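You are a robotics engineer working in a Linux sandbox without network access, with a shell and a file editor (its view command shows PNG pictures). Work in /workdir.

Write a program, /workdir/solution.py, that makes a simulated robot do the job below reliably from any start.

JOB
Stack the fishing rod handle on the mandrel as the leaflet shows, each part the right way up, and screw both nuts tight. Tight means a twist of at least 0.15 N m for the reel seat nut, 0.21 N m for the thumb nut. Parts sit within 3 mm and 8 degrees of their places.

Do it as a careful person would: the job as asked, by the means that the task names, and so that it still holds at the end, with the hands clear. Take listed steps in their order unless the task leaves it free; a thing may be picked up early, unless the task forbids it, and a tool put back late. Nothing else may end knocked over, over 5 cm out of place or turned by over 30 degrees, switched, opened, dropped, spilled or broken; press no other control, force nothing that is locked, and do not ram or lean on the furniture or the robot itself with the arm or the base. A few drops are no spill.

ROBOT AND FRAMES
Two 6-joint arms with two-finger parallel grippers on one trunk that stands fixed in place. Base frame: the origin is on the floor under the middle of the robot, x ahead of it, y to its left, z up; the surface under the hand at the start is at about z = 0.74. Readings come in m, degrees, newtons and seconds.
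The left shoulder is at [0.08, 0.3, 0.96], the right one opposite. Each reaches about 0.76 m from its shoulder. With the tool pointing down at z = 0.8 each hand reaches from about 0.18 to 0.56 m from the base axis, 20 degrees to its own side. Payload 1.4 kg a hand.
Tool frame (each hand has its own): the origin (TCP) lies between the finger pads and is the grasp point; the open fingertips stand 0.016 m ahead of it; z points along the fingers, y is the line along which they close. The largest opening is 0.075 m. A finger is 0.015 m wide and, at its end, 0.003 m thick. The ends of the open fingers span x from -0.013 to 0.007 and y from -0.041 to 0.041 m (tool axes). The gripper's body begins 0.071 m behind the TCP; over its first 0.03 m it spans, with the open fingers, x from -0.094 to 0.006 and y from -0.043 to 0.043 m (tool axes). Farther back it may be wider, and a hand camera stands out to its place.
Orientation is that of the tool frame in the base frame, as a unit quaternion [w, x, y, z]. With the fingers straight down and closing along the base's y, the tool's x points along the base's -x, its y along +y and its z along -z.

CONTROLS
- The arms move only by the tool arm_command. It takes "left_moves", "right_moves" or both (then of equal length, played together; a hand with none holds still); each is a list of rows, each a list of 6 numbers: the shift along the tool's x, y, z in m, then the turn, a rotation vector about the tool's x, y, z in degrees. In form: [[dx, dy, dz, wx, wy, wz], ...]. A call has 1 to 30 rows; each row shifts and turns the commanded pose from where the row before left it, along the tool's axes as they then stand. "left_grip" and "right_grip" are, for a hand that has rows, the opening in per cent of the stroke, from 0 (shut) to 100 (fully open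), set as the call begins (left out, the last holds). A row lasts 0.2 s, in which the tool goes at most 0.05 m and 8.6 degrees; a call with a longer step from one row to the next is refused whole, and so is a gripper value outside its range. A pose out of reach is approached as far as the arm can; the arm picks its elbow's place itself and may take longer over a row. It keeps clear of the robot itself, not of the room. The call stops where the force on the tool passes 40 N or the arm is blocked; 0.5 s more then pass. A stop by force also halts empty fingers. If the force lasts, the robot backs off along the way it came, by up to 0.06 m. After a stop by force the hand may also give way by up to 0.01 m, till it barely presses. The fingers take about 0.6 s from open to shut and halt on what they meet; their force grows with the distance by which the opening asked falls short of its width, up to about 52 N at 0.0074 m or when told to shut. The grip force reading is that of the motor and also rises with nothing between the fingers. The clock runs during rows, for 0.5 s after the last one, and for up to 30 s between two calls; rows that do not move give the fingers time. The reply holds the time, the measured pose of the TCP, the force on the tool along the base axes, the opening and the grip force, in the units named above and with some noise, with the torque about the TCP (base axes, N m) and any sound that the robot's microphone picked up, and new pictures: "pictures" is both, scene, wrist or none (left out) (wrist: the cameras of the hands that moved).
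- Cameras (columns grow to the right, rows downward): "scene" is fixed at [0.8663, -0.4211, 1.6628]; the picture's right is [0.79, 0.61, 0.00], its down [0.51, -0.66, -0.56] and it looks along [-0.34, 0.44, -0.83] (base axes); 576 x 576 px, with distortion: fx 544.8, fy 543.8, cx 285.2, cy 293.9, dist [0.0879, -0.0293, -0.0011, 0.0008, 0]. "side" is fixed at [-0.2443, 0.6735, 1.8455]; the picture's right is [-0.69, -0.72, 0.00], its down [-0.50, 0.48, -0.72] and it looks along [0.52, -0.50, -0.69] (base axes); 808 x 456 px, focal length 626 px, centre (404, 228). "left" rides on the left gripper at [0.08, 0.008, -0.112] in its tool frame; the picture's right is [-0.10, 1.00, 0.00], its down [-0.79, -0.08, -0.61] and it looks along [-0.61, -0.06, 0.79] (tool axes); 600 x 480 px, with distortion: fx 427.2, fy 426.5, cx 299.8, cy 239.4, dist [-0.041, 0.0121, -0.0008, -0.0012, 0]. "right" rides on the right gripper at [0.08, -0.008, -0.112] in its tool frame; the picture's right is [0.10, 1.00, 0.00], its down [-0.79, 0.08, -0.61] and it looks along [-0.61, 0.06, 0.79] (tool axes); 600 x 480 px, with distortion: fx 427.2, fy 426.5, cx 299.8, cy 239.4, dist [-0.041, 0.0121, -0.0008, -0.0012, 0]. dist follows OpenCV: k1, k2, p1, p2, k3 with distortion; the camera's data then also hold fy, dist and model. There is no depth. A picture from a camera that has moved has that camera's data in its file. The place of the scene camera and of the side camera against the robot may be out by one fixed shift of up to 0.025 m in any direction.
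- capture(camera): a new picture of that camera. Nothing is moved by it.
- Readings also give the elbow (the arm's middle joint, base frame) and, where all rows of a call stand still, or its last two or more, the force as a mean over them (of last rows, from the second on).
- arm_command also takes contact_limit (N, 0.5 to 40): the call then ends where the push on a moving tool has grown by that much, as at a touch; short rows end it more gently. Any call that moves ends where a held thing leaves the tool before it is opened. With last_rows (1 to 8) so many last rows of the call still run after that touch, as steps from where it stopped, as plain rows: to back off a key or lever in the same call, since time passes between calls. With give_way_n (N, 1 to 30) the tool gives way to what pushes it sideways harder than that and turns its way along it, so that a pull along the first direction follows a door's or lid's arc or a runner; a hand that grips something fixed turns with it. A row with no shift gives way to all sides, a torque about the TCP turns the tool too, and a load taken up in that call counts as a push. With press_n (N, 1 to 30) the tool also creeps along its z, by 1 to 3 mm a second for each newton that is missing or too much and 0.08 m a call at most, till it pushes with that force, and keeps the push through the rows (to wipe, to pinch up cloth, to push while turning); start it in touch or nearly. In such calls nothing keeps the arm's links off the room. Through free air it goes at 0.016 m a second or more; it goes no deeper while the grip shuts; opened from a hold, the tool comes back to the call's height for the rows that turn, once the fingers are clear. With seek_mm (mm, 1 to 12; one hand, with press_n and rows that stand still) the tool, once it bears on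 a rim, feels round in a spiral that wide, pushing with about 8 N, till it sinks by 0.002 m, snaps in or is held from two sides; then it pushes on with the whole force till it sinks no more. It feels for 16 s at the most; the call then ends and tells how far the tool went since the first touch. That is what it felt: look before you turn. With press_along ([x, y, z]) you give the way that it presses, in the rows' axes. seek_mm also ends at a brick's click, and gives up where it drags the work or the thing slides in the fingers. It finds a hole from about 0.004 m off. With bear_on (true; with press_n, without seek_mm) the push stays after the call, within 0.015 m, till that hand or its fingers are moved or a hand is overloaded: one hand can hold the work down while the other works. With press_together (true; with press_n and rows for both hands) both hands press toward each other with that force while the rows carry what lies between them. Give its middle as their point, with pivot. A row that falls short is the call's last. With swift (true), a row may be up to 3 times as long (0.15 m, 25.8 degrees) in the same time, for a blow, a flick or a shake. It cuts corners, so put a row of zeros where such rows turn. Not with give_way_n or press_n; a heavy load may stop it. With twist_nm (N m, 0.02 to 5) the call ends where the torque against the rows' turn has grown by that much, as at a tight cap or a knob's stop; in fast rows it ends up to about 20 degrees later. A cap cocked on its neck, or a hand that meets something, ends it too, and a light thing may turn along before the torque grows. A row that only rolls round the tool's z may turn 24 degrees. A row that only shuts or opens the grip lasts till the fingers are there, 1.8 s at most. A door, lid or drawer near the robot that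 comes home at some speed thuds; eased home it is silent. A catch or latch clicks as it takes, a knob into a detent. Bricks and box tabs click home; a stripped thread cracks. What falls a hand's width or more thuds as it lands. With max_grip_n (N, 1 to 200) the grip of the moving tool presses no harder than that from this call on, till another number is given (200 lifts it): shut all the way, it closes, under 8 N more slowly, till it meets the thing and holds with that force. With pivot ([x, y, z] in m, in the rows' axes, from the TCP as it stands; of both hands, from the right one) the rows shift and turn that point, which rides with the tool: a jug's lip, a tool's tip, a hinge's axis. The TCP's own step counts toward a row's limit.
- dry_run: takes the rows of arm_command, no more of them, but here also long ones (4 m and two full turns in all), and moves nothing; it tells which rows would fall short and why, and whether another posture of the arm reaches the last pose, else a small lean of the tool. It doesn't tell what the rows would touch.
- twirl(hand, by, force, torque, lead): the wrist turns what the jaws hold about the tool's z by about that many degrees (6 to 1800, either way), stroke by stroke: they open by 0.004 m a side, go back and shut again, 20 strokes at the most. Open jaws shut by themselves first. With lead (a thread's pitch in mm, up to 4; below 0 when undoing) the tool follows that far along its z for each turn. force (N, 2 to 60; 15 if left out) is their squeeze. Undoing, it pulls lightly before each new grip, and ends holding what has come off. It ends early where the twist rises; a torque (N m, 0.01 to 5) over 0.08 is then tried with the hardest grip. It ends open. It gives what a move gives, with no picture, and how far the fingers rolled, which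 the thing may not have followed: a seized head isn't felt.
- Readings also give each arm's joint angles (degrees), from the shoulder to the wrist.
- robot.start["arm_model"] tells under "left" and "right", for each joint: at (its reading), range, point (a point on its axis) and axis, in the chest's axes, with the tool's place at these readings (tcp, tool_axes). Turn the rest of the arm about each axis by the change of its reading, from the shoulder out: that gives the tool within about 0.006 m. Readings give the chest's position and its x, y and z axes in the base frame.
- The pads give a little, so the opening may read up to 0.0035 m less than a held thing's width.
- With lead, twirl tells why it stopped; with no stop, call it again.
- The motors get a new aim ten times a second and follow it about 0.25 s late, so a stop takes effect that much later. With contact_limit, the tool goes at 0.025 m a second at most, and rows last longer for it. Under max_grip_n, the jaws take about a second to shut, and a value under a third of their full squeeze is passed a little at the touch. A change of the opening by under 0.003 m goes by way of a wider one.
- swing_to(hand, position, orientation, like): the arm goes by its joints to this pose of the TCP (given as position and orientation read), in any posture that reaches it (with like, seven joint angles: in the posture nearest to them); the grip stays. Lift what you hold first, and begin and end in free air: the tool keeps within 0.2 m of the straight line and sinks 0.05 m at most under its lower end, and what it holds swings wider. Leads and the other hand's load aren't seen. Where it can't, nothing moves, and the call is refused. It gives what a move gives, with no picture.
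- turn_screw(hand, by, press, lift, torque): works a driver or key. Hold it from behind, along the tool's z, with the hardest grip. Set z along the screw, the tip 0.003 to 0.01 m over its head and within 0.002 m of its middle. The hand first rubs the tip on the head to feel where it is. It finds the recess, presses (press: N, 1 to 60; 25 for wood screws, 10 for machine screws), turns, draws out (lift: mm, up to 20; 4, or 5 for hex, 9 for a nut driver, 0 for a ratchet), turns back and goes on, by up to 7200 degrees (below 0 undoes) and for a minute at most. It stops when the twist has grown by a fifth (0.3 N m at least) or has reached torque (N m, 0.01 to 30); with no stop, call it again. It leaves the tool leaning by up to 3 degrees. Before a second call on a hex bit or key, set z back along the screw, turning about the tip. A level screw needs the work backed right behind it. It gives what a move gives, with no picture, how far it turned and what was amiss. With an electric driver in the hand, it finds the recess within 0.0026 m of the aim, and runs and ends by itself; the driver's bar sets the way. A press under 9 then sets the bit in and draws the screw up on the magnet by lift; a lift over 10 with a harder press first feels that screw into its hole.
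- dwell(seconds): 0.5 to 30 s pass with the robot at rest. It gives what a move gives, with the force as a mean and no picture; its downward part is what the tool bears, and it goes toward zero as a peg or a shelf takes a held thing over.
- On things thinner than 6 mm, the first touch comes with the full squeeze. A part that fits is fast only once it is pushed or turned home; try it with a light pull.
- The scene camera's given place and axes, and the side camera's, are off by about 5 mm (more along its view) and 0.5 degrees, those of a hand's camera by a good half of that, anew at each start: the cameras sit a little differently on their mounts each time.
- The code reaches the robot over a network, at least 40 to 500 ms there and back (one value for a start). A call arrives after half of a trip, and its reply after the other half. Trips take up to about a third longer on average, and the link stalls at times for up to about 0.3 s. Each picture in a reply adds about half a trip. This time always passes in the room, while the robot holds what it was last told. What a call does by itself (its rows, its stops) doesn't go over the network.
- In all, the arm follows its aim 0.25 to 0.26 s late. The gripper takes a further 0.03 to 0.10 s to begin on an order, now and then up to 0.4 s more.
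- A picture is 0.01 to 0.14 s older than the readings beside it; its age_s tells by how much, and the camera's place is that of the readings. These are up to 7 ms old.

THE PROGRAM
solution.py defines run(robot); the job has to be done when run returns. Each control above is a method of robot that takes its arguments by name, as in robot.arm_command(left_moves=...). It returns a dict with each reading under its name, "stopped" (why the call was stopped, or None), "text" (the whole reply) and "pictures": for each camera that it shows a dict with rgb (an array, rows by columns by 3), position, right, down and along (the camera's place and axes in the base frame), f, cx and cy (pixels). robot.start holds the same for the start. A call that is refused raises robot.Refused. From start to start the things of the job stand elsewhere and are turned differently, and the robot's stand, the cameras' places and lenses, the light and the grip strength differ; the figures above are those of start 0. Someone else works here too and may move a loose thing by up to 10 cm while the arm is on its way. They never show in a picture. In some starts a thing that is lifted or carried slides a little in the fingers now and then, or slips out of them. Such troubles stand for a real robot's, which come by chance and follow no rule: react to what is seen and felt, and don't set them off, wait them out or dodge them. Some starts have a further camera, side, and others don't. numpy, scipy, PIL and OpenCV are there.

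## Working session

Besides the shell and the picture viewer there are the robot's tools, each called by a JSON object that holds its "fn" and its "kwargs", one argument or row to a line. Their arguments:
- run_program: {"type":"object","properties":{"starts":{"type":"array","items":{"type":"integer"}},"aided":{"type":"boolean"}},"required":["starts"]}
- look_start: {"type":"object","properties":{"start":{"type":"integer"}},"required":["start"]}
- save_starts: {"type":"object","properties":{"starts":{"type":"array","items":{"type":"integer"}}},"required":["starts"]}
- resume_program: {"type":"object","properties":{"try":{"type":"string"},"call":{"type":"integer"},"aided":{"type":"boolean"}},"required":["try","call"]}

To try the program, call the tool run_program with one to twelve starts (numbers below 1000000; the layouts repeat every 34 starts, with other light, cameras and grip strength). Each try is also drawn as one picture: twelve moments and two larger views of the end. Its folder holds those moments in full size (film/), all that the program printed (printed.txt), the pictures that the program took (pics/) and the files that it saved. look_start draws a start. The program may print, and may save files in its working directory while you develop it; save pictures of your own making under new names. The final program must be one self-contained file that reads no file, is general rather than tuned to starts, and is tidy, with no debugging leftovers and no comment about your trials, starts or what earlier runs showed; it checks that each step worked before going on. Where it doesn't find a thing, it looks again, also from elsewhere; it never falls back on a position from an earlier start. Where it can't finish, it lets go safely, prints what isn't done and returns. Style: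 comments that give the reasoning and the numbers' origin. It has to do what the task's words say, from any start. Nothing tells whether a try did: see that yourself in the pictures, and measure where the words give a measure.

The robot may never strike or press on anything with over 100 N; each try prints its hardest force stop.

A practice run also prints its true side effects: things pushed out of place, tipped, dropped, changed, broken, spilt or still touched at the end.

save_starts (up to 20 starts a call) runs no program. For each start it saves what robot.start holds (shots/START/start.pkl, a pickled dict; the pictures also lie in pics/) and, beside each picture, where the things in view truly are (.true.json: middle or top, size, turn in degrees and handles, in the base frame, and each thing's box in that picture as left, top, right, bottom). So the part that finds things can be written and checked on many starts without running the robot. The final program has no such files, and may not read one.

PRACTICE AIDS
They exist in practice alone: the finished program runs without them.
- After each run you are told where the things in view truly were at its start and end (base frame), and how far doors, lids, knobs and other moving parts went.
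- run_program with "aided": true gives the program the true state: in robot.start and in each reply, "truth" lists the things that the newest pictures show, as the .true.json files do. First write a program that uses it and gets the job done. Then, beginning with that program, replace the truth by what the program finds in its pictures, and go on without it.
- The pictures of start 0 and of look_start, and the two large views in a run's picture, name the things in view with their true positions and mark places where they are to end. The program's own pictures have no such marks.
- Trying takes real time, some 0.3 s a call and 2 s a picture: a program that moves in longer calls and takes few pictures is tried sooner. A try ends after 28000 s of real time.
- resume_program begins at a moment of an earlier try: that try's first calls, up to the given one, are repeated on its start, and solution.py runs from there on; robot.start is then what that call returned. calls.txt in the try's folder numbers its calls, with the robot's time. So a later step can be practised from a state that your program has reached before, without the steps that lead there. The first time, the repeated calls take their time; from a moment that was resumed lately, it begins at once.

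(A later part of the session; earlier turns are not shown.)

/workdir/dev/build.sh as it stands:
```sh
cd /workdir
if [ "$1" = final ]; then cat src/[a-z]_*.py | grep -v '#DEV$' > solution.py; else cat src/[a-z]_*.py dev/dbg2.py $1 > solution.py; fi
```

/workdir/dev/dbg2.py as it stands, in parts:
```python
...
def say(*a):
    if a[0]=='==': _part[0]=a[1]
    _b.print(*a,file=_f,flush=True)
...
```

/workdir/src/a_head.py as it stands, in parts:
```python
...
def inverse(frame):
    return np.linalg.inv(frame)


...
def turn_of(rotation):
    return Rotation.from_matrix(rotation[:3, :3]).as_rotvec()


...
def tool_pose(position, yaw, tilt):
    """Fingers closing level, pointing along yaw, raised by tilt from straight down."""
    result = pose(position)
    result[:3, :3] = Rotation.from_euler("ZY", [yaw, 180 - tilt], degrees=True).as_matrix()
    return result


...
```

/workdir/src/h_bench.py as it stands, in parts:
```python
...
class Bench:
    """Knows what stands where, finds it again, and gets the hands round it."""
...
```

```bash
cd /workdir && cat src/c_view.py src/d_kin.py src/e_arm.py
```

```text
# ------------------------------------------------------------------ seeing

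class View:
    """One picture of a hand camera, with the readings that go with it."""

    def __init__(self, arm, picture, other=None, screens=()):
        self.arm, self.reading, self.screens = arm, arm.reading, screens
        self.hands = [(hand, hand.reading) for hand in (arm, other) if hand]
        self.focal = np.array([picture["f"], picture.get("fy", picture["f"])])
        self.centre = np.array([picture["cx"], picture["cy"]])
        self.lens = np.array(picture.get("dist", np.zeros(5)), float)
        given = pose(picture["position"])
        axes = np.array([picture["right"], picture["down"], picture["along"]]).T
        given[:3, :3] = Rotation.from_matrix(axes).as_matrix()
        self.in_tool = inverse(self.reading.pose) @ given
        self.nudge = np.zeros(3)
        matrix = np.diag([*self.focal, 1.0])
        matrix[:2, 2] = self.centre
        rgb = np.asarray(picture["rgb"], np.float32)
        maps = cv2.initUndistortRectifyMap(matrix, self.lens, None, matrix, rgb.shape[1::-1], cv2.CV_32FC1)
        rgb = cv2.remap(rgb, *maps, cv2.INTER_LINEAR, borderMode=cv2.BORDER_REPLICATE)
        self.rgb = cv2.GaussianBlur(rgb, (0, 0), 0.7)
        # Gradients relative to the local brightness: black parts get edges too.
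        level = cv2.GaussianBlur(rgb.mean(2), (0, 0), 4)[..., None] + 30
        self.slopes = [cv2.Sobel(self.rgb, cv2.CV_32F, 1 - k, k, scale=1 / 8) / level for k in (0, 1)]

    def tool(self):
        return self.arm.true_pose(self.reading)

    def camera(self):
        mount = self.arm.errors[6:12]
        return moved(self.tool() @ moved(self.in_tool, mount[:3], mount[3:]), self.nudge)

    def pixels(self, points):
        """Pixels of points given in the camera's frame."""
        return points[..., :2] / np.maximum(points[..., 2:], 0.01) * self.focal + self.centre

    def contains(self, pixels, margin=3):
        return ((pixels > margin) & (pixels < np.array(self.rgb.shape[1::-1]) - 1 - margin)).all(-1)

    def shows(self, points):
        """Which points (base frame) are in the picture and not behind a hand or a known part."""
        camera = self.camera()
        shown = self.contains(self.pixels(apply(inverse(camera), points)))
        for arm, reading in self.hands:
            nudge, margin = (self.nudge, 0.7 * MM) if arm is self.arm else (0.0, 1.5 * MM)
            into = inverse(moved(arm.true_pose(reading), nudge))
            shown &= ~hand_model(round(reading.gap / MM)).hides(apply(into, points), apply(into, camera[:3, 3]), margin)
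        for shape, foot in self.screens:
            shown &= ~shape.hides(points - foot, camera[:3, 3] - foot)
        return shown

    def sample(self, image, pixels):
        return cv2.remap(image, pixels.astype(np.float32), None, cv2.INTER_LINEAR)

    def normals(self, points, tangents):
        along = unit(tangents[..., :2] - points[..., :2] / points[..., 2:] * tangents[..., 2:])
        return np.stack([-along[..., 1], along[..., 0]], -1)

    def edges(self, pixels, normals):
        """Colour contrast across the normals, less where the edge runs another way."""
        gx, gy = (self.sample(slope, pixels) for slope in self.slopes)
        normals = normals.astype(np.float32)
        across = ((gx * normals[..., :1] + gy * normals[..., 1:]) ** 2).sum(-1)
        return np.sqrt(across) * (across / ((gx ** 2 + gy ** 2).sum(-1) + 1e-9)) ** 2


FAINT = 0.02


def clarity(contrast):
    """0 to 1: a faint true edge counts nearly as much as a glint."""
    return contrast ** 2 / (contrast ** 2 + FAINT ** 2)


def seen_outline(view, shape, frame, spacing=MM):
    """The outline's points and tangents in the camera's frame, and the share of it that shows."""
    camera = view.camera()
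    points, tangents = shape.outline(apply(inverse(frame), camera[:3, 3]), spacing)
    shown = np.ones(len(points), bool) if isinstance(shape, Fingers) else view.shows(apply(frame, points))
    into = inverse(camera) @ frame
    return apply(into, points[shown]), tangents[shown] @ into[:3, :3].T, shown.mean()


def shift_scores(view, shape, frame, shifts, spacing=2 * MM):
    """How much of the outline lies on edges for each shift of the frame, and the share that shows."""
    points, tangents, share = seen_outline(view, shape, frame, spacing)
    if not len(points):
        return np.zeros(len(shifts)), 0.0
    points = (points + (shifts @ view.camera()[:3, :3])[:, None]).astype(np.float32)
    return clarity(view.edges(view.pixels(points), view.normals(points, tangents))).mean(1), share


def colour_of(view, shape, frame):
    """Log brightness and two log colour ratios of the body's faces, or None where they are hidden."""
    camera = view.camera()
    points = apply(frame, shape.surface(apply(inverse(frame), camera[:3, 3])))
    points = points[view.shows(points)]
    if len(points) < 5:
        return None
    red, green, blue = np.log(view.sample(view.rgb, view.pixels(apply(inverse(camera), points))[None])[0].T + 10)
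    return np.median([(red + green + blue) / 3, red - green, green - blue], axis=1)


def lattice(*spans):
    """All sums of the given (direction, reach, step) ranges."""
    shifts = np.zeros((1, 3))
    for direction, reach, step in spans:
        count = int(round(reach / step))
        line = np.arange(-count, count + 1)[:, None] * step * np.asarray(direction)
        shifts = (shifts[:, None] + line).reshape(-1, 3)
    return shifts


@dataclass
class Fit:
    frame: np.ndarray
    score: float
    covariance: np.ndarray


def fit(views, shape, frame, spread, reaches=(4, 3, 2, 2, 2)):
    """Pulls the outline onto the nearest edges; spread is the prior of shift and turn."""
    start, spread = frame, np.maximum(spread, 1e-7)
    for reach in reaches:
        matrix = np.diag(spread ** -2.0)
        vector = matrix @ np.concatenate(difference(start, frame))
        scores = []
        for view in views:
            points, tangents, _ = seen_outline(view, shape, frame)
            if len(points) < 8:
                continue
            camera = view.camera()
            pixels, normals = view.pixels(points), view.normals(points, tangents)
            steps = np.arange(-reach - 0.5, reach + 0.6, 0.5)
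            contrast = view.edges(pixels[:, None] + steps[:, None] * normals[:, None], normals[:, None])
            scores.append(clarity(contrast[:, len(steps) // 2]))
            contrast = cv2.GaussianBlur(contrast, (3, 1), 0)
            left, middle, right = contrast[:, :-2], contrast[:, 1:-1], contrast[:, 2:]
            merit = np.sqrt(middle) * (middle >= left) * (middle >= right) * np.exp(-(steps[1:-1] / reach) ** 2)
            best = np.arange(len(points)), merit.argmax(1)
            bend = 2 * middle[best] - left[best] - right[best]
            miss = steps[1:-1][best[1]] + 0.25 * (right[best] - left[best]) / np.maximum(bend, 1e-9)
            weight = (merit[best] > 0) * clarity(middle[best]) / (1 + (miss / (0.4 * reach)) ** 2)
            slope = np.c_[normals, -(normals * points[:, :2]).sum(1) / points[:, 2]]
            slope = (slope * view.focal[0] / points[:, 2:]) @ camera[:3, :3].T
            slope = np.c_[slope, np.cross(apply(camera, points) - frame[:3, 3], slope)]
            matrix += slope.T @ (slope * weight[:, None])
            vector += slope.T @ (weight * miss)
        step = np.linalg.solve(matrix, vector)
        frame = moved(frame, step[:3], step[3:])
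    return Fit(frame, np.concatenate(scores).mean() if scores else 0.0, np.linalg.inv(matrix))


# -------------------------------------------------------------------- arms

@dataclass(eq=False)
class Reading:
    pose: np.ndarray
    joints: np.ndarray
    gap: float
    force: np.ndarray
    torque: np.ndarray


class Linkage:
    """An arm's joints, and the errors between what is read and what is true."""

    JOINTS = [0, 1, 3, 4, 5, 6]  # the third of the seven readings is a dummy
    STIFFNESS = np.array([300, 400, 250, 14, 14, 14])  # N m per radian, from load against lag

    def __init__(self, start, side):
        model = start["arm_model"][side]
        chest = pose(start["chest position"])
        chest[:3, :3] = np.array(start["chest axes"]).T
        self.side = side
        self.rest = np.radians(model["at"])[self.JOINTS]
        self.limits = np.radians(model["range"])[self.JOINTS]
        self.points = apply(chest, np.array(model["point"])[self.JOINTS])
        self.axes = unit(np.array(model["axis"])[self.JOINTS] @ chest[:3, :3].T)
        self.rest_pose = chest @ pose(model["tcp"], turn_of(np.array(model["tool_axes"]).T))
        self.set_errors(np.zeros(15))
        self.read(start)

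    def set_errors(self, errors):
        """Six joint zeros, the camera mount's shift and turn, the TCP's shift at the start."""
        self.errors, self.known = errors, {}
        self.base = pose(self.rest_pose[:3, 3] + errors[12:] - self.chain(self.rest + errors[:6])[0][:3, 3])

    def read(self, reply):
        def value(name):
            return np.array(reply[f"{self.side}_{name}"], float)
        turn = Rotation.from_quat(np.roll(value("orientation"), -1)).as_rotvec()
        self.reading = Reading(pose(value("position"), turn), np.radians(value("joint angles"))[self.JOINTS],
                               float(value("finger_gap")), value("contact_force"), value("torque"))

    def chain(self, joints):
        """The tool's pose and each joint's point and axis."""
        frame, points, axes = np.eye(4), [], []
        for point, axis, angle in zip(self.points, self.axes, joints - self.rest):
            points.append(apply(frame, point))
            axes.append(frame[:3, :3] @ axis)
            link = pose(turn=axis * angle)
            link[:3, 3] = point - link[:3, :3] @ point
            frame = frame @ link
        return frame @ self.rest_pose, np.array(points), np.array(axes)

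    def solve(self, goal):
        """Joint angles for a pose, and whether they meet it."""
        joints = self.rest.copy()
        for _ in range(40):
            frame, points, axes = self.chain(joints)
            shift, turn = difference(goal, frame)
            miss = np.r_[shift, 0.2 * turn]  # a radian weighs as 0.2 m, the hand's length
            if np.linalg.norm(miss) < 0.05 * MM:
                return joints, True
            slope = np.r_[np.cross(axes, frame[:3, 3] - points).T, 0.2 * axes.T]
            step = np.linalg.solve(slope.T @ slope + 1e-4 * np.eye(6), slope.T @ miss)
            joints = np.clip(joints + step * min(1, 0.4 / abs(step).max()), *self.limits.T)
        return joints, False

    def true_pose(self, reading=None):
        reading = reading or self.reading
        if reading not in self.known:
            change = self.chain(reading.joints + self.errors[:6])[0] @ inverse(self.chain(reading.joints)[0])
            self.known[reading] = self.base @ change @ reading.pose
        return self.known[reading]

    def as_read(self, goal):
        """The reading at which the tool truly stands at the goal."""
        goal = inverse(self.base) @ goal
        joints = self.solve(goal)[0]
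        return self.chain(joints - self.errors[:6])[0] @ inverse(self.chain(joints)[0]) @ goal

    def pushing(self, frame, force, torque=(0, 0, 0)):
        """The aim with which the tool, held at frame, exerts just this force and torque."""
        at, points, axes = self.chain(self.solve(frame)[0])
        slope = np.r_[np.cross(axes, at[:3, 3] - points).T, axes.T]
        give = slope @ (slope.T @ np.r_[force, torque] / self.STIFFNESS)
        return moved(frame, give[:3], give[3:])

    def bearing(self, position):
        away = np.asarray(position) - self.points[0]
        return np.degrees(np.arctan2(away[1], away[0]))


class Arm(Linkage):
    """Moves one arm through poses given in the true base frame."""

    WIDEST = 75 * MM

    def __init__(self, robot, side):
        super().__init__(robot.start, side)
        self.robot = robot
        self.sign = 1 if side == "left" else -1
        self.aim = self.reading.pose  # the commanded pose, which the robot doesn't report
        self.other = None
        self.mount = np.zeros(6)
        self.load = None  # the part in the fingers
        self.grip = None  # and its pose in the tool frame
        self.origin = None  # the foot and the yaw at which it was picked up

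    def rows_to(self, goal, step, turn_step):
        """Rows along the straight line from the present aim to a goal as read."""
        rows = []
        for frame in between(self.aim, goal, step, turn_step):
            change = inverse(self.aim) @ frame
            # The robot rounds each row; rounding here too keeps the aim from drifting.
            row = np.r_[change[:3, 3].round(4), np.degrees(turn_of(change)).round(1)]
            self.aim = self.aim @ pose(row[:3], np.radians(row[3:]))
            rows.append(row.tolist())
        return rows

    def move(self, *goals, step=45 * MM, turn_step=8.0, rest=0, gap=None, **options):
        """Goes through the goals and rests for some rows; returns why it stopped short, or None."""
        rows = [row for goal in goals for row in self.rows_to(self.as_read(goal), step, turn_step)]
        rows += [[0.0] * 6] * rest
        if gap is not None:
            options[f"{self.side}_grip"] = float(np.clip(100 * gap / self.WIDEST, 0, 100))
        for first in range(0, len(rows), 30):
            options[f"{self.side}_moves"] = rows[first:first + 30]
            reply = self.robot.arm_command(**options)
            self.read(reply)
            self.other.read(reply)
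            if reply["stopped"]:
                self.correct(1.0)
                return reply["stopped"]
        return None

    def correct(self, share=0.7):
        """Counts a share of the present miss into the aim, so that the next move makes up for it."""
        shift, turn = difference(self.reading.pose, self.aim)
        self.aim = moved(self.aim, share * shift, share * turn)

    def settle(self, goal, tolerance):
        """Works against sag and friction till the tool is at the goal; returns the miss that is left."""
        for attempt in range(4):
            if attempt:
                self.correct()
            self.move(goal, step=12 * MM, turn_step=4.0)
            miss = np.linalg.norm(difference(goal, self.true_pose())[0])
            if miss < tolerance:
                break
        return miss

    def close(self, squeeze):
        self.move(rest=1, gap=0.0, max_grip_n=float(squeeze))

    def open(self, gap):
        self.move(rest=1, gap=gap)
        self.load = None

    def holds(self, part):
        """Whether the gap fits the part; the pads give by up to 3.5 mm."""
        return 2 * part.shape.corners[:, 0].min() - 3.5 * MM < self.reading.gap < 2 * part.shape.radius + 3 * MM

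    def check_load(self):
        if self.load and not self.holds(self.load):
            self.load = None
            raise Trouble("it left the fingers")

    def held(self):
        return self.true_pose() @ self.grip

    def carrying(self, foot, yaw, pitch=0.0):
        """The tool's pose that holds the load upright at foot; pitch raises the fingers about it."""
        turn = Rotation.from_euler("ZY", [yaw, -pitch], degrees=True).as_rotvec()
        return pose(foot, turn) @ inverse(self.grip)

    def mirrored(self, x, y, z, yaw, tilt):
        """A pose given for the left arm, on this arm's side."""
        return tool_pose([x, y * self.sign, z], yaw * self.sign, tilt)

    def reaches(self, *frames):
        """Whether each pose is in reach, 2 degrees or more inside all joint limits."""
        for frame in frames:
            joints, met = self.solve(inverse(self.base) @ frame)
            room = (joints - self.errors[:6] - self.limits.T) * [[1], [-1]]
            if not met or room.min() < np.radians(2):
                return False
        return True

    def cloud(self):
        """Points on the hand, and round the wrist and forearm, which are about 80 mm thick."""
        elbow, wrist, hand = self.chain(self.reading.joints)[1][2:5]
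        line = np.r_[np.linspace(elbow, wrist, 10), np.linspace(wrist, hand, 3)]
        around = (line[:, None] + 40 * MM * np.r_[np.eye(3), -np.eye(3)]).reshape(-1, 3)
        return np.r_[apply(self.true_pose(), hand_model(round(self.reading.gap / MM)).cloud()), around]
```

```bash
cd /workdir && cat src/f_find.py src/g_cal.py src/h_bench.py
```

```text
# ------------------------------------------------------------ finding parts

RIM_Z = TRAY_Z + 13 * MM  # the middling height of a part's top rim


def rims(view, count=40):
    """Middles of level circles, found in the picture redrawn as a plan at RIM_Z."""
    camera = view.camera()
    axes = [np.arange(max(low, at - 0.45), min(high, at + 0.45), MM) for at, (low, high) in zip(camera[:2, 3], BENCH)]
    plan = np.stack(np.meshgrid(*axes, [RIM_Z]), -1)[:, :, 0]
    pixels = view.pixels(apply(inverse(camera), plan))
    image = np.log(view.sample(view.rgb, pixels) + 30)
    gx, gy = (cv2.Sobel(image, cv2.CV_32F, 1 - k, k, scale=1 / 8) for k in (0, 1))
    power = (gx ** 2 + gy ** 2).sum(2)
    weight = view.contains(pixels) / (power + FAINT ** 2)
    # Edge directions as doubled angles, so that dark on light counts as light on dark.
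    doubled = [(gx ** 2 - gy ** 2).sum(2) * weight, 2 * (gx * gy).sum(2) * weight]
    y, x = np.mgrid[-21:22, -21:22]
    answers = []
    for radius in np.geomspace(4.5, 19, 16):
        ring = np.exp(-(np.hypot(x, y) - radius) ** 2 / 0.7)
        answers.append(sum(cv2.filter2D(field, -1, ring / ring.sum() * wave(2 * np.arctan2(y, x)))
                           for field, wave in zip(doubled, (np.cos, np.sin))))
    answer = np.max(answers, axis=0)
    peaks = (answer == cv2.dilate(answer, np.ones((11, 11)))) & (answer > 0.35)
    places = plan[peaks][np.argsort(-answer[peaks])]
    return places[view.shows(places)][:count]


def along_ray(view, point, z):
    """Where the line of sight through the point is at the height z."""
    eye = view.camera()[:3, 3]
    return eye + (point - eye) * (z - eye[2]) / (point[2] - eye[2])


def sight_axes(view, point):
    """Unit vectors across, up and along the line of sight."""
    along = unit(point - view.camera()[:3, 3])
    across = unit(np.cross(along, UP))
    return across, np.cross(across, along), along


def find_mount(views):
    """The camera's true seat on the gripper, from where the fingertips show."""
    found = []
    for view in views:
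        tool, camera, fingers = view.tool(), view.camera(), Fingers(view.reading.gap)
        right, down, along = camera[:3, :3].T
        shifts = lattice((right, 8 * MM, 0.7 * MM), (down, 8 * MM, 0.7 * MM), (along, 10 * MM, 2 * MM))
        best = shifts[shift_scores(view, fingers, tool, shifts)[0].argmax()]
        seen = fit([view], fingers, moved(tool, best), [4 * MM] * 3 + [0.005] * 3)
        found.append(np.concatenate(difference(inverse(seen.frame) @ camera, view.in_tool)))
    return np.median(found, axis=0)


def joint_scores(views, shape, frame, shifts, spacing=2 * MM):
    """shift_scores over several views, each counted by how much of the outline it shows."""
    scores, shares = zip(*(shift_scores(view, shape, frame, shifts, spacing) for view in views))
    return np.dot(shares, scores) / (sum(shares) + 1e-9)


def find_tip(view, place, reach):
    """The mandrel's tip near a place: where the rod's flanks end in a chamfer."""
    across, up, along = sight_axes(view, place)
    shifts = lattice((across, reach, 0.25 * MM), (UP, reach, 0.25 * MM))
    flanks, end, beyond = (shift_scores(view, shape, pose(place), shifts, MM)[0]
                           for shape in (TIP.shape, TIP_END, BEYOND_TIP))
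    merit = 2 * flanks + end - 0.5 * beyond - 0.15 * (np.linalg.norm(shifts, axis=1) / reach) ** 2
    return fit([view], TIP.shape, pose(place + shifts[merit.argmax()]), [0.7 * MM] * 3 + [0.005] * 3, (2, 1.5, 1.5))


def locate(view, shape, frame, sideways, upward, turns=((0, 0, 0),)):
    """The body within reach of where it is expected, trying it with each of the turns."""
    across, up, along = sight_axes(view, frame[:3, 3])
    shifts = lattice((across, sideways, 0.5 * MM), (up, upward, 0.5 * MM), (along, 4 * MM, 4 * MM))
    merit = np.array([shift_scores(view, shape, moved(frame, turn=turn), shifts)[0] for turn in turns])
    # Of two matches that are nearly as good, the one nearer to the expected pose wins.
    merit -= 0.05 * (np.linalg.norm(shifts, axis=1) / sideways) ** 2 + 0.15 * np.linalg.norm(turns, axis=1)[:, None]
    turn, shift = np.unravel_index(merit.argmax(), merit.shape)
    spread = [2 * MM] * 3 + [0.05 if len(turns) > 1 else 0.01] * 3
    return fit([view], shape, moved(frame, shifts[shift], turns[turn]), spread, (3, 2, 2, 2))


def block_yaw(views, block, place):
    """The direction of a block's long side, from -90 to 90 degrees."""
    def score(yaw):
        return joint_scores(views, block, pose(place, np.radians(yaw) * UP), np.zeros((1, 3)))[0]
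    return max(range(-90, 90, 3), key=score)


# -------------------------------------------------------------- calibration

class Sighting:
    """Where a thing showed in one view, kept relative to the camera."""

    def __init__(self, view, part, seen, above=0.0, plumb=False):
        self.view, self.part, self.above, self.score = view, part, above, seen.score
        self.relative = inverse(view.camera()) @ seen.frame
        ray = seen.frame[:3, 3] - view.camera()[:3, 3]
        covariance = seen.covariance.copy()
        covariance[:3, :3] += (0.003 ** 2 * ray @ ray) * np.eye(3) + 0.03 ** 2 * np.outer(ray, ray)
        covariance[3:, 3:] += (0.003 if plumb else 0.3) ** 2 * np.eye(3)
        self.whitening = np.linalg.inv(np.linalg.cholesky(covariance))

    def frame(self):
        return moved(self.view.camera() @ self.relative, -self.above * UP)


def triangulate(sightings):
    """The place that agrees best with all sightings of one thing."""
    weights = [(sighting.whitening.T @ sighting.whitening)[:3, :3] for sighting in sightings]
    return np.linalg.solve(sum(weights), sum(weight @ sighting.frame()[:3, 3]
                                             for weight, sighting in zip(weights, sightings)))


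ERROR_SPREAD = np.r_[np.radians([0.7, 1.5, 1.0, 3.0, 1.5, 3.0]), [0.3 * MM] * 3, [0.002] * 3, [4 * MM] * 3]


def calibrate(arms, sightings):
    """Adjusts the arms' errors and the things' places till all sightings agree; returns the places."""
    parts = list(dict.fromkeys(sighting.part for sighting in sightings))
    owner = np.array([parts.index(sighting.part) for sighting in sightings])
    whitening = np.array([sighting.whitening for sighting in sightings])

    def seen_with(errors):
        for arm, own in zip(arms, errors.reshape(2, -1)):
            arm.set_errors(own)
        frames = np.array([sighting.frame() for sighting in sightings])
        return np.c_[frames[:, :3, 3], Rotation.from_matrix(frames[:, :3, :3]).as_rotvec()]

    errors = np.concatenate([arm.errors for arm in arms])
    places = np.array([np.median(seen_with(errors)[owner == k, :3], axis=0) for k in range(len(parts))])
    places[:, 2] = [part.level for part in parts]
    expected = np.concatenate([np.r_[np.zeros(6), arm.mount, np.zeros(3)] for arm in arms] + list(places))
    firmness = np.concatenate([ERROR_SPREAD] * 2 + [[1.0, 1.0, 0.4 * MM]] * len(parts)) ** -2.0
    by_place = -np.einsum("np,ij->nipj", np.eye(len(parts))[owner], np.eye(6, 3)).reshape(len(owner), 6, -1)
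    for tolerances in ((30, 15, 8, 5), (5, 3, 3), (2, 2, 2)):
        slope = np.stack([seen_with(errors + step) for step in np.eye(30) * 1e-5], -1)
        seen = seen_with(errors)
        slope = whitening @ np.concatenate([(slope - seen[..., None]) / 1e-5, by_place], -1)
        miss = np.einsum("nij,nj->ni", whitening, seen - np.c_[places[owner], 0 * places[owner]])
        step = np.zeros(len(expected))
        for tolerance in tolerances:
            weight = 1 / (1 + ((miss + slope @ step) ** 2).sum(1) / tolerance ** 2)
            matrix = np.einsum("n,nij,nik->jk", weight, slope, slope) + np.diag(firmness)
            pull = firmness * (expected - np.r_[errors, places.ravel()])
            step = np.linalg.solve(matrix, pull - np.einsum("n,nij,ni->j", weight, slope, miss))
        errors, places = errors + step[:30], places + step[30:].reshape(-1, 3)
    seen_with(errors)
    return dict(zip(parts, places)), weight


COLOUR_SPREAD = np.array([0.3, 0.08, 0.08])


def colour_fault(view, part, frame):
    """0 for the part's own colour, 1 at the edge of what light and camera make of it."""
    colour = colour_of(view, part.shape, frame)
    if colour is None:
        return 0.5
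    spread = COLOUR_SPREAD + 0.15 * np.abs(part.colour) * [0, 1, 1]
    return (((colour - part.colour) / spread) ** 2).sum() / 9


def detect(view, parts, level=None):
    """Sightings of everything in the view that looks like one of the parts, standing upright."""
    sightings = []
    for rim, part in product(rims(view), {part.name: part for part in parts}.values()):
        for height in set(part.shape.rims[-2:, 1]):
            frame = pose(along_ray(view, rim, (level or part.level) + height) - height * UP)
            if colour_fault(view, part, frame) > 1.5:
                continue
            across, up, along = sight_axes(view, rim)
            shifts = lattice((across, 1.5 * MM, 0.5 * MM), (up, 1.5 * MM, 0.5 * MM), (along, 15 * MM, 15 * MM))
            scores, share = shift_scores(view, part.shape, frame, shifts)
            if share < 0.6 or scores.max() < 0.6:
                continue
            seen = fit([view], part.shape, moved(frame, shifts[scores.argmax()]), [5 * MM] * 3 + [0.02] * 3)
            seen.score -= 0.25 * colour_fault(view, part, seen.frame)
            if seen.score > 0.6:
                sightings.append(Sighting(view, part, seen))
    return sightings


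def assign(sightings, parts):
    """Gives each part the place where most speaks for it; returns the sightings that agree."""
    places, best = [], {}
    for sighting in sorted(sightings, key=lambda sighting: -sighting.score):
        at = along_ray(sighting.view, sighting.frame()[:3, 3], sighting.part.level)[:2]
        near = [k for k, place in enumerate(places) if np.linalg.norm(place - at) < 14 * MM]
        if not near:
            places.append(at)
        key = near[0] if near else len(places) - 1, sighting.part.name
        best.setdefault(key, {}).setdefault(sighting.view, sighting)
    evidence = np.array([[sum((sighting.score - 0.6) ** 2 for sighting in best.get((k, part.name), {}).values())
                          for part in parts] for k in range(len(places))]).reshape(len(places), len(parts))
    agreed = []
    for k, p in zip(*linear_sum_assignment(-evidence)):
        if evidence[k, p] > 0.2 ** 2:
            for sighting in best[k, parts[p].name].values():
                agreed.append(copy(sighting))
                agreed[-1].part = parts[p]
    return agreed


# ---------------------------------------------------------------- the bench

def cheapest(options, penalty):
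    """Of (cost, option) pairs, the total and the option with the least cost plus penalty."""
    best = np.inf, None
    for cost, option in sorted(options, key=lambda pair: pair[0]):
        if cost >= best[0]:
            break
        best = min(best, (cost + penalty(option), option), key=lambda pair: pair[0])
    if best[1] is None:
        raise Trouble("out of reach")
    return best


def drawn_back(frame, back, up=0.0):
    """The tool's pose moved level against the way its fingers point, and up."""
    return moved(frame, back * unit(np.cross(UP, frame[:3, 1])) + up * UP)


class Obstacles:
    """Clouds of points that a hand has to keep clear of."""

    def __init__(self, clouds):
        self.points = np.vstack(clouds)
        self.firsts = np.cumsum([0] + [len(cloud) for cloud in clouds[:-1]])

    def crowding(self, frame, gap, margin, carrier=None):
        """0 with the margin kept to all things, 1 for each at half of it, 8 for each that is touched."""
        hand = hand_model(round(gap / MM))
        points = apply(inverse(frame), self.points)
        distance = hand.distance(points)
        if carrier and carrier.load:
            distance = np.minimum(distance, carrier.load.shape.distance(apply(inverse(carrier.grip), points)))
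        # With the fingers raised, the camera hangs about as low as their tips.
        over_tray = apply(frame, hand.pieces[-1])[:, 2].min() - TRAY_Z
        rooms = np.r_[np.minimum.reduceat(distance, self.firsts), over_tray]
        return (np.maximum(2 - 2 * rooms / margin, 0) ** 3).sum()


# Poses as x, y, z, yaw, tilt for the left arm. From the lookouts the two cameras cover the
# bench, and each joint turns far enough for its error to show.
LOOKOUTS = [(0.40, 0.32, 0.94, 0, 25), (0.36, 0.30, 0.90, -10, 45), (0.30, 0.30, 0.90, 15, 0),
            (0.33, 0.19, 0.95, 25, 25), (0.30, 0.20, 0.92, -45, 5), (0.36, 0.20, 0.96, -40, 28),
            (0.40, 0.24, 0.95, -85, 20)]
PARKED = (0.32, 0.34, 0.95, 0, 30)


class Bench:
    """Knows what stands where, finds it again, and gets the hands round it."""

    def __init__(self, robot):
        self.robot = robot
        self.left, self.right = self.arms = Arm(robot, "left"), Arm(robot, "right")
        self.left.other, self.right.other = self.right, self.left
        self.places = {}  # the foot of each thing that isn't in a hand
        self.last_seen = {}
        self.blocks = []  # clouds of the mandrel's base and the strips

    def on_axis(self, z):
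        return np.r_[self.places[MANDREL][:2], z]

    def forget(self, part):
        self.last_seen[part] = self.places.pop(part)
        return self.last_seen[part]

    def things(self, but):
        return [(ROD if part is MANDREL else part.shape, foot) for part, foot in self.places.items() if part not in but]

    def obstacles(self, but=(), hand=None):
        clouds = self.blocks + [shape.cloud() + foot for shape, foot in self.things(but)]
        return Obstacles(clouds + ([hand.cloud()] if hand else []))

    def look(self, arm, *at):
        """A new view, in which all known things but those looked at count as screens."""
        picture = self.robot.capture(camera=arm.side)["pictures"][arm.side]
        return View(arm, picture, arm.other, self.things(at))

    def travel(self, arm, goal, gap=None):
        """Goes through free air: straight if that is clear, else drawn back or over things."""
        obstacles = self.obstacles(hand=arm.other)
        widest = max(arm.reading.gap, gap or 0)

        def ways_out(frame):
            # At 0.90 m a hand passes over all loose parts, at 1.07 m over the mandrel.
            rises = sorted({max(z - frame[2, 3], 0) for z in (0, 0.90, 1.07)})
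            return [drawn_back(frame, back, up) for back in (0, 80 * MM) for up in rises]

        exits, entries = ways_out(arm.true_pose()), ways_out(goal)
        stops = exits + entries

        @lru_cache(maxsize=None)
        def leg(start, end):
            return between(stops[start], stops[end], 15 * MM, 6) if start != end else []

        @lru_cache(maxsize=None)
        def leg_penalty(start, end):
            if not arm.reaches(*leg(start, end)[:-1 if end == len(exits) else None][::-5]):
                return np.inf
            return sum(obstacles.crowding(frame, widest, 30 * MM, arm) for frame in leg(start, end))

        routes = [((0, a), (a, b), (b, len(exits))) for a in range(len(exits)) for b in range(len(exits), len(stops))]
        cost, route = cheapest([(0.2 * sum(len(leg(*ends)) for ends in route), route) for route in routes],
                               lambda route: sum(leg_penalty(*ends) for ends in route))
        say("travel", arm.side, route, round(cost, 1), np.array([leg_penalty(*e) for e in route]))  #DEV
        stopped = arm.move(*[stops[end] for start, end in route if start != end], step=35 * MM, rest=1, gap=gap)
        arm.check_load()
        if stopped:
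            raise Trouble(stopped)
        arm.correct()

    def park(self, arm):
        self.go_and_wait(arm, arm.mirrored(*PARKED))

    def make_room(self, arm, spot):
        """Parks the other hand if it waits within a hand's length of where this one is to work."""
        if np.linalg.norm((arm.other.true_pose()[:3, 3] - spot)[:2]) < 0.24:
            self.park(arm.other)

    def go_and_wait(self, arm, goal):
        """Takes an empty hand to a pose, unless it is about there."""
        shift, turn = difference(goal, arm.true_pose())
        if np.linalg.norm(shift) > 15 * MM or np.linalg.norm(turn) > np.radians(5):
            self.travel(arm, goal, arm.WIDEST)

    def survey(self):
        """Finds the kit, and calibrates both arms on it."""
        views = []
        for arm in self.arms:
            own = [self.look(arm)]
            for lookout in LOOKOUTS:
                arm.move(arm.mirrored(*lookout), rest=1)
                own.append(self.look(arm))
            arm.move(arm.mirrored(*PARKED))
            arm.mount = find_mount(own)
            arm.set_errors(np.r_[np.zeros(6), arm.mount, np.zeros(3)])
            views += own
        kit = PARTS + [MANDREL]
        found = [detect(view, kit) for view in views]
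        # At first the views disagree by centimetres, too much to tell the two cork rings apart.
        calibrate(self.arms, [seen for own in found for seen in assign(own, kit) if seen.part.shape is not CORK])
        sightings = assign(sum(found, []), kit)
        self.places = calibrate(self.arms, sightings)[0]
        say("missing", [p.name for p in kit if p not in self.places])  #DEV
        if MANDREL not in self.places:
            raise Trouble("no mandrel was seen from any lookout")
        self.add_block(views, BASE, self.on_axis(BASE_Z))
        for arm in self.arms:
            sightings += self.circle_mandrel(arm)
        self.places = calibrate(self.arms, sightings)[0]
        keep(self, "survey", sightings)  #DEV
        for part in PARTS:
            if part not in self.places:
                views.append(self.search(part))
            if self.places[part][2] > STRIP_Z - 3 * MM:
                self.add_block(views, STRIP, self.places[part])

    def add_block(self, views, block, place):
        self.blocks.append(apply(pose(place, np.radians(block_yaw(views, block, place)) * UP), block.cloud()))

    def circle_mandrel(self, arm):
        """Sightings of the upright rod's foot and tip, from the postures that the work needs."""
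        sightings = []
        for turn, z in ((35, 0.87), (35, 1.04), (0, 1.04), (-35, 1.04), (-35, 0.87)):
            yaw = arm.bearing(self.on_axis(z)) - turn * arm.sign
            self.travel(arm, tool_pose(self.on_axis(z) - 70 * MM * heading(yaw), yaw, 52))
            view = self.look(arm, MANDREL)
            if z > TIP_Z:
                seen, above = find_tip(view, self.on_axis(TIP_Z), 12 * MM), TIP_Z - FLANGE_Z
            else:
                flange = locate(view, MANDREL.shape, pose(self.places[MANDREL]), 10 * MM, 10 * MM)
                seen, above = fit([view], ROD, flange.frame, [2 * MM] * 3 + [0.01] * 3), 0.0
            show(view, "mandrel", (TIP.shape if above else MANDREL.shape, seen))  #DEV
            if seen.score > 0.5:
                sightings.append(Sighting(view, MANDREL, seen, above, plumb=True))
        self.park(arm)
        return sightings

    def search(self, part):
        """Looks for a part: from three sides where it or its neighbour was, then all over the bench."""
        seen_at = {**self.last_seen, **self.places}
        hint = seen_at[min(seen_at, key=lambda other: (other is MANDREL, abs(other.stacked - part.stacked)))]
        spots = [np.array([x, y, TRAY_Z]) for x in (0.36, 0.55) for y in (-0.36, -0.18, 0.0, 0.18, 0.36)]
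        spots.sort(key=lambda spot: np.linalg.norm(spot - hint))
        for spot, turn in [(hint, 0), (hint, 40), (hint, -40)] + [(spot, turn) for turn in (0, 40) for spot in spots]:
            arm = self.left if spot[1] > 0 else self.right
            yaw = arm.bearing(spot) - turn * arm.sign
            lookout = tool_pose(np.r_[spot[:2], 0.88] - 90 * MM * heading(yaw), yaw, 18)
            if not arm.reaches(lookout) or self.obstacles().crowding(lookout, arm.WIDEST, 30 * MM):
                continue
            self.make_room(arm, spot)
            self.travel(arm, lookout, arm.WIDEST)
            view = self.look(arm)
            found = [(seen.score, along_ray(view, seen.frame()[:3, 3], level))
                     for level in {TABLE_Z, TRAY_Z, BASE_Z, part.level} for seen in detect(view, [part], level)]
            found = [(score - 10 * abs(foot[2] - part.level), foot) for score, foot in found
                     if score > 0.72 and self.is_free(foot)]
            say("search", part.name, spot * 1e3, turn, [(round(s, 2), f * 1e3) for s, f in found])  #DEV
            if found:
                self.places[part] = max(found, key=lambda pair: pair[0])[1]
                return view
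        raise Trouble(f"no {part.name} stands upright in sight")

    def is_free(self, foot):
        """Whether a sighting there can't be one of the things already known."""
        return all(np.linalg.norm((foot - place)[:2]) > 20 * MM for place in self.places.values())
```

```bash
cd /workdir && cat dev/dbg2.py dev/cr.py dev/fake.py; ls runs | tail -30; ls runs/017_start9
```

```text
import pickle as _pickle, time as _time, builtins as _b, os as _os
np.set_printoptions(precision=1,suppress=True,linewidth=200)
_f=open('out.txt','w'); _S=[None]; _k=open('keep.pkl','wb'); _c=open('crops.pkl','wb'); _part=['']
def say(*a):
    if a[0]=='==': _part[0]=a[1]
    _b.print(*a,file=_f,flush=True)
def print(*a): say('PRINT',*a); _b.print(*a)
def keep(bench,tag,data):
    if tag=='survey': data=([a.errors for a in bench.arms],[(p.name,f) for p,f in bench.places.items()],[(s.part.name,s.view.arm.side,s.above,s.frame()[:3,3]-bench.places[s.part],sight_axes(s.view,bench.places[s.part]+s.above*UP)) for s in data])
    _pickle.dump((tag,_S[0].n,_part[0],data),_k); _k.flush()
def true_now(name): return [(t['centre'],t['yaw'],t['tilt']) for t in _S[0].truth if t['name']==name]
def show(view,text,*items,size=160):
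    U=[view.pixels(seen_outline(view,sh,f.frame,1.5*MM)[0]) for sh,f in items]
    sh,f=items[0]; h=min(sh.height,.03); q=apply(inverse(view.camera()),apply(f.frame,[0,0,h/2-.004*(len(items)-1)])); c=view.pixels(q); half=view.focal[0]*.026/max(q[2],.05)
    k=size/2/half; A=np.array([[-k,0,size/2+k*c[0]],[0,-k,size/2+k*c[1]]])
    im=np.clip(cv2.warpAffine(view.rgb,A,(size,size),flags=cv2.INTER_CUBIC)*1.25,0,255).astype(np.uint8)
    for u,col in zip(U,[(255,0,255),(0,255,255)]):
        for p in u@A[:,:2].T+A[:,2]:
            if abs(p).max()<5000: cv2.circle(im,(int(p[0]*16),int(p[1]*16)),6,col,-1,cv2.LINE_AA,4)
    cv2.putText(im,f'{_S[0].n} {text} '+' '.join(f'{f.score*100:.0f}' for _,f in items),(2,11),0,0.38,(0,0,0),2,cv2.LINE_AA)
    cv2.putText(im,f'{_S[0].n} {text} '+' '.join(f'{f.score*100:.0f}' for _,f in items),(2,11),0,0.38,(255,255,0),1,cv2.LINE_AA)
    _pickle.dump((_S[0].n,text,_part[0],im),_c); _c.flush()
class _Spy:
    def __init__(s,r): s.r=r; s.start=r.start; s.Refused=r.Refused; s.n=0; s.t0=_time.time(); s.f=open('log.pkl','wb'); s.truth=[]; s.note('start',{},r.start)
    def note(s,name,kw,rep):
        if rep.get('pictures'): s.truth=rep.get('truth',[])
        if _os.environ.get('NOLOG'): return
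        q=dict(rep); q['pictures']={c:{**p,'rgb':cv2.imencode('.png',np.asarray(p['rgb']))[1]} for c,p in rep.get('pictures',{}).items()}
        _pickle.dump((name,kw,q),s.f); s.f.flush()
    def __getattr__(s,name):
        def call(**kw):
            rep=getattr(s.r,name)(**kw); s.n+=1; s.note(name,kw,rep)
            o=f'  #{s.n} {name[:3]} t{rep.get("time_s",0):.0f}/{_time.time()-s.t0:.0f}'
            for k in('left','right'):
                if k+'_moves' in kw and k+'_position' in rep: o+=f" {k[0].upper()}{len(kw[k+'_moves'])} {np.array(rep[k+'_position'])*1e3} F{np.array(rep[k+'_contact_force'])} Tz{rep[k+'_torque'][2]} g{rep[k+'_finger_gap']*1e3:.1f}/{rep[k+'_finger_force']:.0f}"
            extra=[l for l in rep['text'].split('\n') if not l.startswith(('time_s','left_','right_','chest','left joints','right joints','pictures','truth','taken','stops so far'))]
            say(o,*rep.get('pictures',{}),*extra)
            return rep
        return call
def spy(r): _S[0]=_Spy(r); return _S[0]
import sys,re; sys.path.insert(0,'/workdir/dev')
from u import *
def load(p):
    f=open(p,'rb'); L=[]
    while True:
        try: L.append(pickle.load(f))
        except EOFError: return L
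if __name__=='__main__':
    ims=[]
    for spec in sys.argv[2:]:
        d,tag,part,*r=spec.split(':')
        for p in sorted(glob.glob(f'/workdir/runs/{d.replace("_","_start")}/crops.pkl' if '/' not in d else d+'/crops.pkl')):
            L=[x for x in load(p) if re.search(tag,x[1]) and re.search(part,x[2])]
            if r and '-' in r[0][1:]: a,b=map(int,r[0].split('-')); L=[x for x in L if a<=x[0]<=b]
            elif r: L=L[::int(r[0])]
            ims+=[x[3] for x in L]
    print(len(ims)); grid(ims[:80],int(sys.argv[1]))
"""Crude offline stand-in for the robot: only to catch coding and planning errors."""
import sys,os,time; sys.path.insert(0,'/workdir/dev')
from u import *
s=int(sys.argv[1]); trouble=sys.argv[2] if len(sys.argv)>2 else ''
os.makedirs(f'/tmp/fake{s}',exist_ok=True); os.chdir(f'/tmp/fake{s}'); os.environ['NOLOG']='1'
exec(compile(open('/workdir/solution.py').read(),'/workdir/solution.py','exec'))
class Fake:
    class Refused(Exception): pass
    def __init__(f):
        f.start=start(s); f.K={k:Linkage(f.start,k) for k in('left','right')}; f.T={k:a.reading.pose.copy() for k,a in f.K.items()}; f.gap={k:.075 for k in f.K}
        f.cam={k:View(a,f.start['pictures'][k]).in_tool for k,a in f.K.items()}; f.held={}; f.t=0; f.P={}; f.blocks=[(BASE,pose([.5,.06,BASE_Z],UP*np.pi/2))]; f.tq={k:0 for k in f.K}; f.rng=np.random.RandomState(s); f.close=[]; f.on={}; f.done=set()
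        TR=sorted(truth(s),key=lambda t:t['centre'][1])
        for p in PARTS:
            t=[t for t in TR if t['name']==p.name]
            if not t: _b.print('no truth',p.name); sys.exit()
            t=t[0]; TR.remove(t); f.P[p]=pose([*t['centre'][:2],p.level])
            if p.level==STRIP_Z: f.blocks.append((STRIP,pose(f.P[p][:3,3],UP*np.radians(t['yaw']+90))))
        f.M=pose([.5,.06,FLANGE_Z])
    def reply(f,stopped=None):
        r=dict(time_s=f.t,stopped=stopped,text='',pictures={})
        for k,a in f.K.items():
            j,ok=a.solve(f.T[k]); J=np.zeros(7); J[a.JOINTS]=np.degrees(j)
            if not ok: f.close.append((-99,'reach',_part[0]))
            r.update({k+'_position':f.T[k][:3,3],k+'_orientation':np.roll(Rotation.from_matrix(f.T[k][:3,:3]).as_quat(),1),k+'_joint angles':J,k+'_finger_gap':f.gap[k],k+'_finger_force':0,k+'_contact_force':[0,0,0],k+'_torque':[0,0,f.tq[k]]})
        return r
    def arm_command(f,**kw):
        k='left' if 'left_moves' in kw else 'right'; o='left' if k=='right' else 'right'; rows=kw[k+'_moves']; assert 0<len(rows)<=30
        g=kw.get(k+'_grip')
        if g is not None:
            f.gap[k]=g*.00075
            if g==0:
                c=apply(f.T[k],[.0055,0,.016]); cand=[p for p,F in f.P.items() if np.linalg.norm((F[:3,3]-c)[:2])<.006 and -.0055<c[2]-F[2,3]<p.shape.height]
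                if cand:
                    p=min(cand,key=lambda p:min(abs(c[2]-f.P[p][2,3]-l*MM) for l in(p.low,2.5 if p is SEAT else p.low))); G=inverse(f.T[k])@f.P[p]; G[1,3]=0; f.held[k]=(p,G); f.gap[k]=.0166 if p is SEAT and c[2]-f.P[p][2,3]>.015 else 2*p.shape.radius
            elif k in f.held:
                p,G=f.held.pop(k); F=f.P[p]; f.tq[k]=0
                if np.linalg.norm(F[:2,3]-f.M[:2,3])<.003:
                    if not p.thread: f.P[p]=pose([.5,.06,p.home_z])
                else: f.P[p]=pose([*F[:2,3],p.level])
        f.t+=.7+.2*len(rows); stopped=None
        for r in rows:
            assert np.linalg.norm(r[:3])<=.05 and np.linalg.norm(r[3:])<=8.6
            T0=f.T[k]; f.T[k]=T0@pose(r[:3],np.radians(r[3:])); p=None
            if k in f.held:
                p,G=f.held[k]; F=f.T[k]@G
                if p.thread and p not in f.on and np.linalg.norm(F[:2,3]-f.M[:2,3])<.003 and F[2,3]<p.home_z+.0095: f.on[p]=.008
                if p in f.on:
                    f.on[p]+=difference(f.T[k],T0)[1][2]/2/np.pi*p.thread.pitch*MM*.9
                    if f.on[p]<0: f.on[p]=0; f.tq[k]+=.1; stopped='torque grew' if 'twist_nm' in kw else None
                    F=pose([.5,.06,p.home_z+f.on[p]])
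                f.P[p]=F
                if 'd' in trouble and p not in f.done and PARTS.index(p)%5==s%5 and F[2,3]>.8: f.done.add(p); del f.held[k]; f.gap[k]=0; f.P[p]=pose([*(F[:2,3]+.008),min(p.level,TRAY_Z)])
            for q,F in f.P.items():
                if 'm' in trouble and ('m',q) not in f.done and PARTS.index(q)%4==s%4 and np.linalg.norm(F[:3,3]-f.T[k][:3,3])<.05 and _part[0]==q.name and q.level!=STRIP_Z:
                    f.done.add(('m',q))
                    for _ in range(100):
                        n=F[:3,3]+.06*heading(f.rng.uniform(0,360))
                        if all(np.linalg.norm((n-G[:3,3])[:2])>.04 for G in f.P.values()) and np.linalg.norm((n-f.M[:3,3])[:2])>.1: f.P[q]=pose(n); break
            for T in between(T0,f.T[k],.01,4):
                for n,c in [(q.name,apply(F,CL[q])) for q,F in f.P.items() if q is not p and np.linalg.norm(F[:3,3]-T[:3,3])<.22 and np.linalg.norm(F[:2,3]-f.M[:2,3])>.01]+[('rod',apply(f.M,CL[ROD])),('hand',apply(f.T[o],CL['h']))]+[('block',apply(F,CL[b])) for b,F in f.blocks]:
                    d=hand_model(round(f.gap[k]/MM)).distance(apply(inverse(T),c)).min()
                    if d<.004: f.close.append((round(d*1e3,1),n,_part[0]))
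            if stopped: break
        return f.reply(stopped)
    def capture(f,camera):
        k=camera; C=f.T[k]@f.cam[k]; p=dict(f.start['pictures'][k]); p.update(position=C[:3,3],right=C[:3,0],down=C[:3,1],along=C[:3,2],dist=np.zeros(5))
        im=np.full((480,600,3),(150,190,200),np.uint8); I=inverse(C); items=[]; ring=np.array([heading(a) for a in range(0,360,10)])
        def add(P,col,d=None):
            q=apply(I,P)
            if q[:,2].min()>.01: items.append((np.linalg.norm(q.mean(0)) if d is None else d,len(items),proj(p,P),col)); return items[-1][0]
        for b,F in f.blocks:
            top=np.array([(x,y,0) for x in(-.5,.5) for y in(-.5,.5)])*b.size
            add(apply(F,np.r_[top,top-b.size[2]*UP]),(120,90,50),9); add(apply(F,top),(220,170,90),8)
        for q,sh,F in [(q,q.shape,F) for q,F in f.P.items()]+[(MANDREL,ROD,f.M)]:
            m,a,b=q.colour; g=m-(a-b)/3; col=np.exp([g+a,g,g-b])-10
            co=sh.corners.copy()
            if q is MANDREL: co[2,1]=max([0]+[G[2,3]+x.shape.height-FLANGE_Z for x,G in f.P.items() if np.linalg.norm(G[:2,3]-f.M[:2,3])<1e-6])
            if q is SEAT: co[2,1]=max([.015]+[G[2,3]+x.shape.height-F[2,3] for x,G in f.P.items() if x.shape.bore>.008 and np.linalg.norm(G[:2,3]-F[:2,3])<1e-6]); co[2,1]=min(co[2,1],.087)
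            for n,((r0,h0),(r1,h1)) in enumerate(zip(co,co[1:])):
                if h1==h0 or n==1 and q in(SEAT,MANDREL): continue
                d=add(apply(F,np.r_[ring*r0+h0*UP,ring*r1+h1*UP]),col,np.hypot(np.linalg.norm(F[:2,3]-C[:2,3]),np.clip(C[2,3],F[2,3]+h0,F[2,3]+h1)-C[2,3]))
                if d and C[2,3]>F[2,3]+h1:
                    add(apply(F,ring*r1+h1*UP),col*1.25,d)
                    if sh.bore: add(apply(F,ring*sh.bore+h1*UP),col*.4,d)
        for j in f.K:
            for P in hand_model(round(f.gap[j]/MM)).pieces[:9 if j==k else None]: add(apply(f.T[j],P),(25,25,28))
        for d,_,u,col in sorted(items,key=lambda i:(-i[0],i[1])):
            cv2.fillConvexPoly(im,cv2.convexHull((np.clip(u,-9000,9000)*16).astype(np.int32)),[float(c) for c in col],cv2.LINE_AA,4)
        p['rgb']=im; return dict(pictures={k:p},text='',stopped=None)
CL={x:getattr(x,'shape',x).cloud() for x in PARTS+[ROD,BASE,STRIP]}; CL['h']=hand_model(60).cloud()
f=Fake(); t=time.time()
if 's' not in trouble:
    def survey(b):
        b.places={p:F[:3,3].copy() for p,F in f.P.items()}; b.places[MANDREL]=f.M[:3,3].copy(); b.blocks=[apply(F,x.cloud()) for x,F in f.blocks]
        for a in b.arms: b.park(a)
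    Bench.survey=survey
run(f)
worst={}
for d,*k in f.close: worst[tuple(k)]=min(d,worst.get(tuple(k),9))
_b.print(s,'t',round(f.t),'cpu',round(time.time()-t),'calls',_S[0].n,[p.name for p in PARTS if abs(f.P[p][2,3]-p.home_z)>1e-4],{k:float(v) for k,v in worst.items()})
007_start8
008_start0
009_start8
010_start8
011_start8
012_start8
013_start0
014_start0
014_start3
014_start4
014_start8
015_start1
015_start10
015_start11
015_start12
015_start2
015_start4
015_start5
015_start6
015_start7
015_start9
016_start8
017_start1
017_start10
017_start2
017_start4
017_start5
017_start6
017_start7
017_start9
calls.txt
crops.pkl
film
film.png
keep.pkl
log.pkl
out.txt
pics
printed.txt
solution.py
```

```bash
cd /workdir && cat > dev/x_dry.py <<'EOF'

def run(robot):
    bench = Bench(robot)
    def dry(arm,*frames):
        rows=[]; at=arm.aim
        for f in frames:
            c=inverse(at)@f; rows.append(np.r_[c[:3,3],np.degrees(turn_of(c))].tolist()); at=f
        return robot.dry_run(**{arm.side+'_moves':rows})
    L=bench.left
    for p in [(0.40,0.3,0.83,0,36),(0.29,0.3,0.827,-8,36),(0.25,0.3,0.827,-8,36),(0.95,0.3,0.827,-8,36)]:
        r=dry(L,tool_pose([.36,.3,.9],0,30),tool_pose(p[:3],*p[3:]),tool_pose([.36,.3,.9],0,30))
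        say(p,{k:v for k,v in r.items()})
        r=dry(L,tool_pose(p[:3],*p[3:]))
        say(p,{k:v for k,v in r.items()})
EOF
sh dev/build.sh dev/x_dry.py
```

```text
(no output)
```

{"fn": "run_program", "kwargs": {
  "starts": [4],
  "aided": true
}}

```text
start 4: the program ran to its end; ended at 0 s after 8 calls; force stops 0; side effects: none; picture: runs/018_start4/film.png
truly, at the start (base frame, m): butt cap middle [0.371, 0.242, 0.758], turned -66.0 degrees; dark burl ring middle [0.4, 0.397, 0.755], turned -66.0 degrees; cork ring middle [0.345, 0.301, 0.762], turned -66.0 degrees; green burl ring middle [0.453, 0.278, 0.755], turned -66.0 degrees; cork ring middle [0.318, 0.36, 0.762], turned -66.0 degrees; red burl ring middle [0.427, 0.337, 0.755], turned -66.0 degrees; trim ring middle [0.425, -0.203, 0.753], turned -94.0 degrees; reel seat middle [0.51, -0.274, 0.793], turned -94.0 degrees; wooden insert middle [0.39, 0.042, 0.759], turned -81.0 degrees; sliding hood middle [0.42, -0.268, 0.755], turned -94.0 degrees; cushion ring middle [0.486, -0.142, 0.759], turned -94.0 degrees; tapered foregrip middle [0.386, 0.319, 0.764], turned -66.0 degrees; winding check middle [0.47, -0.206, 0.753], turned -94.0 degrees; clamp washer middle [0.429, -0.138, 0.758], turned -94.0 degrees; reel seat nut middle [0.518, -0.209, 0.754], turned -94.0 degrees; thumb nut middle [0.403, -0.003, 0.747], turned -91.0 degrees
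truly, at the end (base frame, m): butt cap middle [0.371, 0.242, 0.758], turned -66.0 degrees; dark burl ring middle [0.4, 0.397, 0.755], turned -66.0 degrees; cork ring middle [0.345, 0.301, 0.762], turned -66.0 degrees; green burl ring middle [0.453, 0.278, 0.755], turned -66.0 degrees; cork ring middle [0.318, 0.36, 0.762], turned -66.0 degrees; red burl ring middle [0.427, 0.337, 0.755], turned -66.0 degrees; trim ring middle [0.425, -0.203, 0.753], turned -94.0 degrees; reel seat middle [0.51, -0.274, 0.793], turned -94.0 degrees; wooden insert middle [0.39, 0.042, 0.759], turned -81.0 degrees; sliding hood middle [0.42, -0.268, 0.755], turned -94.0 degrees; cushion ring middle [0.486, -0.142, 0.759], turned -94.0 degrees; tapered foregrip middle [0.386, 0.319, 0.764], turned -66.0 degrees; winding check middle [0.47, -0.206, 0.753], turned -94.0 degrees; clamp washer middle [0.429, -0.138, 0.758], turned -94.0 degrees; reel seat nut middle [0.518, -0.209, 0.754], turned -94.0 degrees; thumb nut middle [0.403, -0.003, 0.747], turned -91.0 degrees
```

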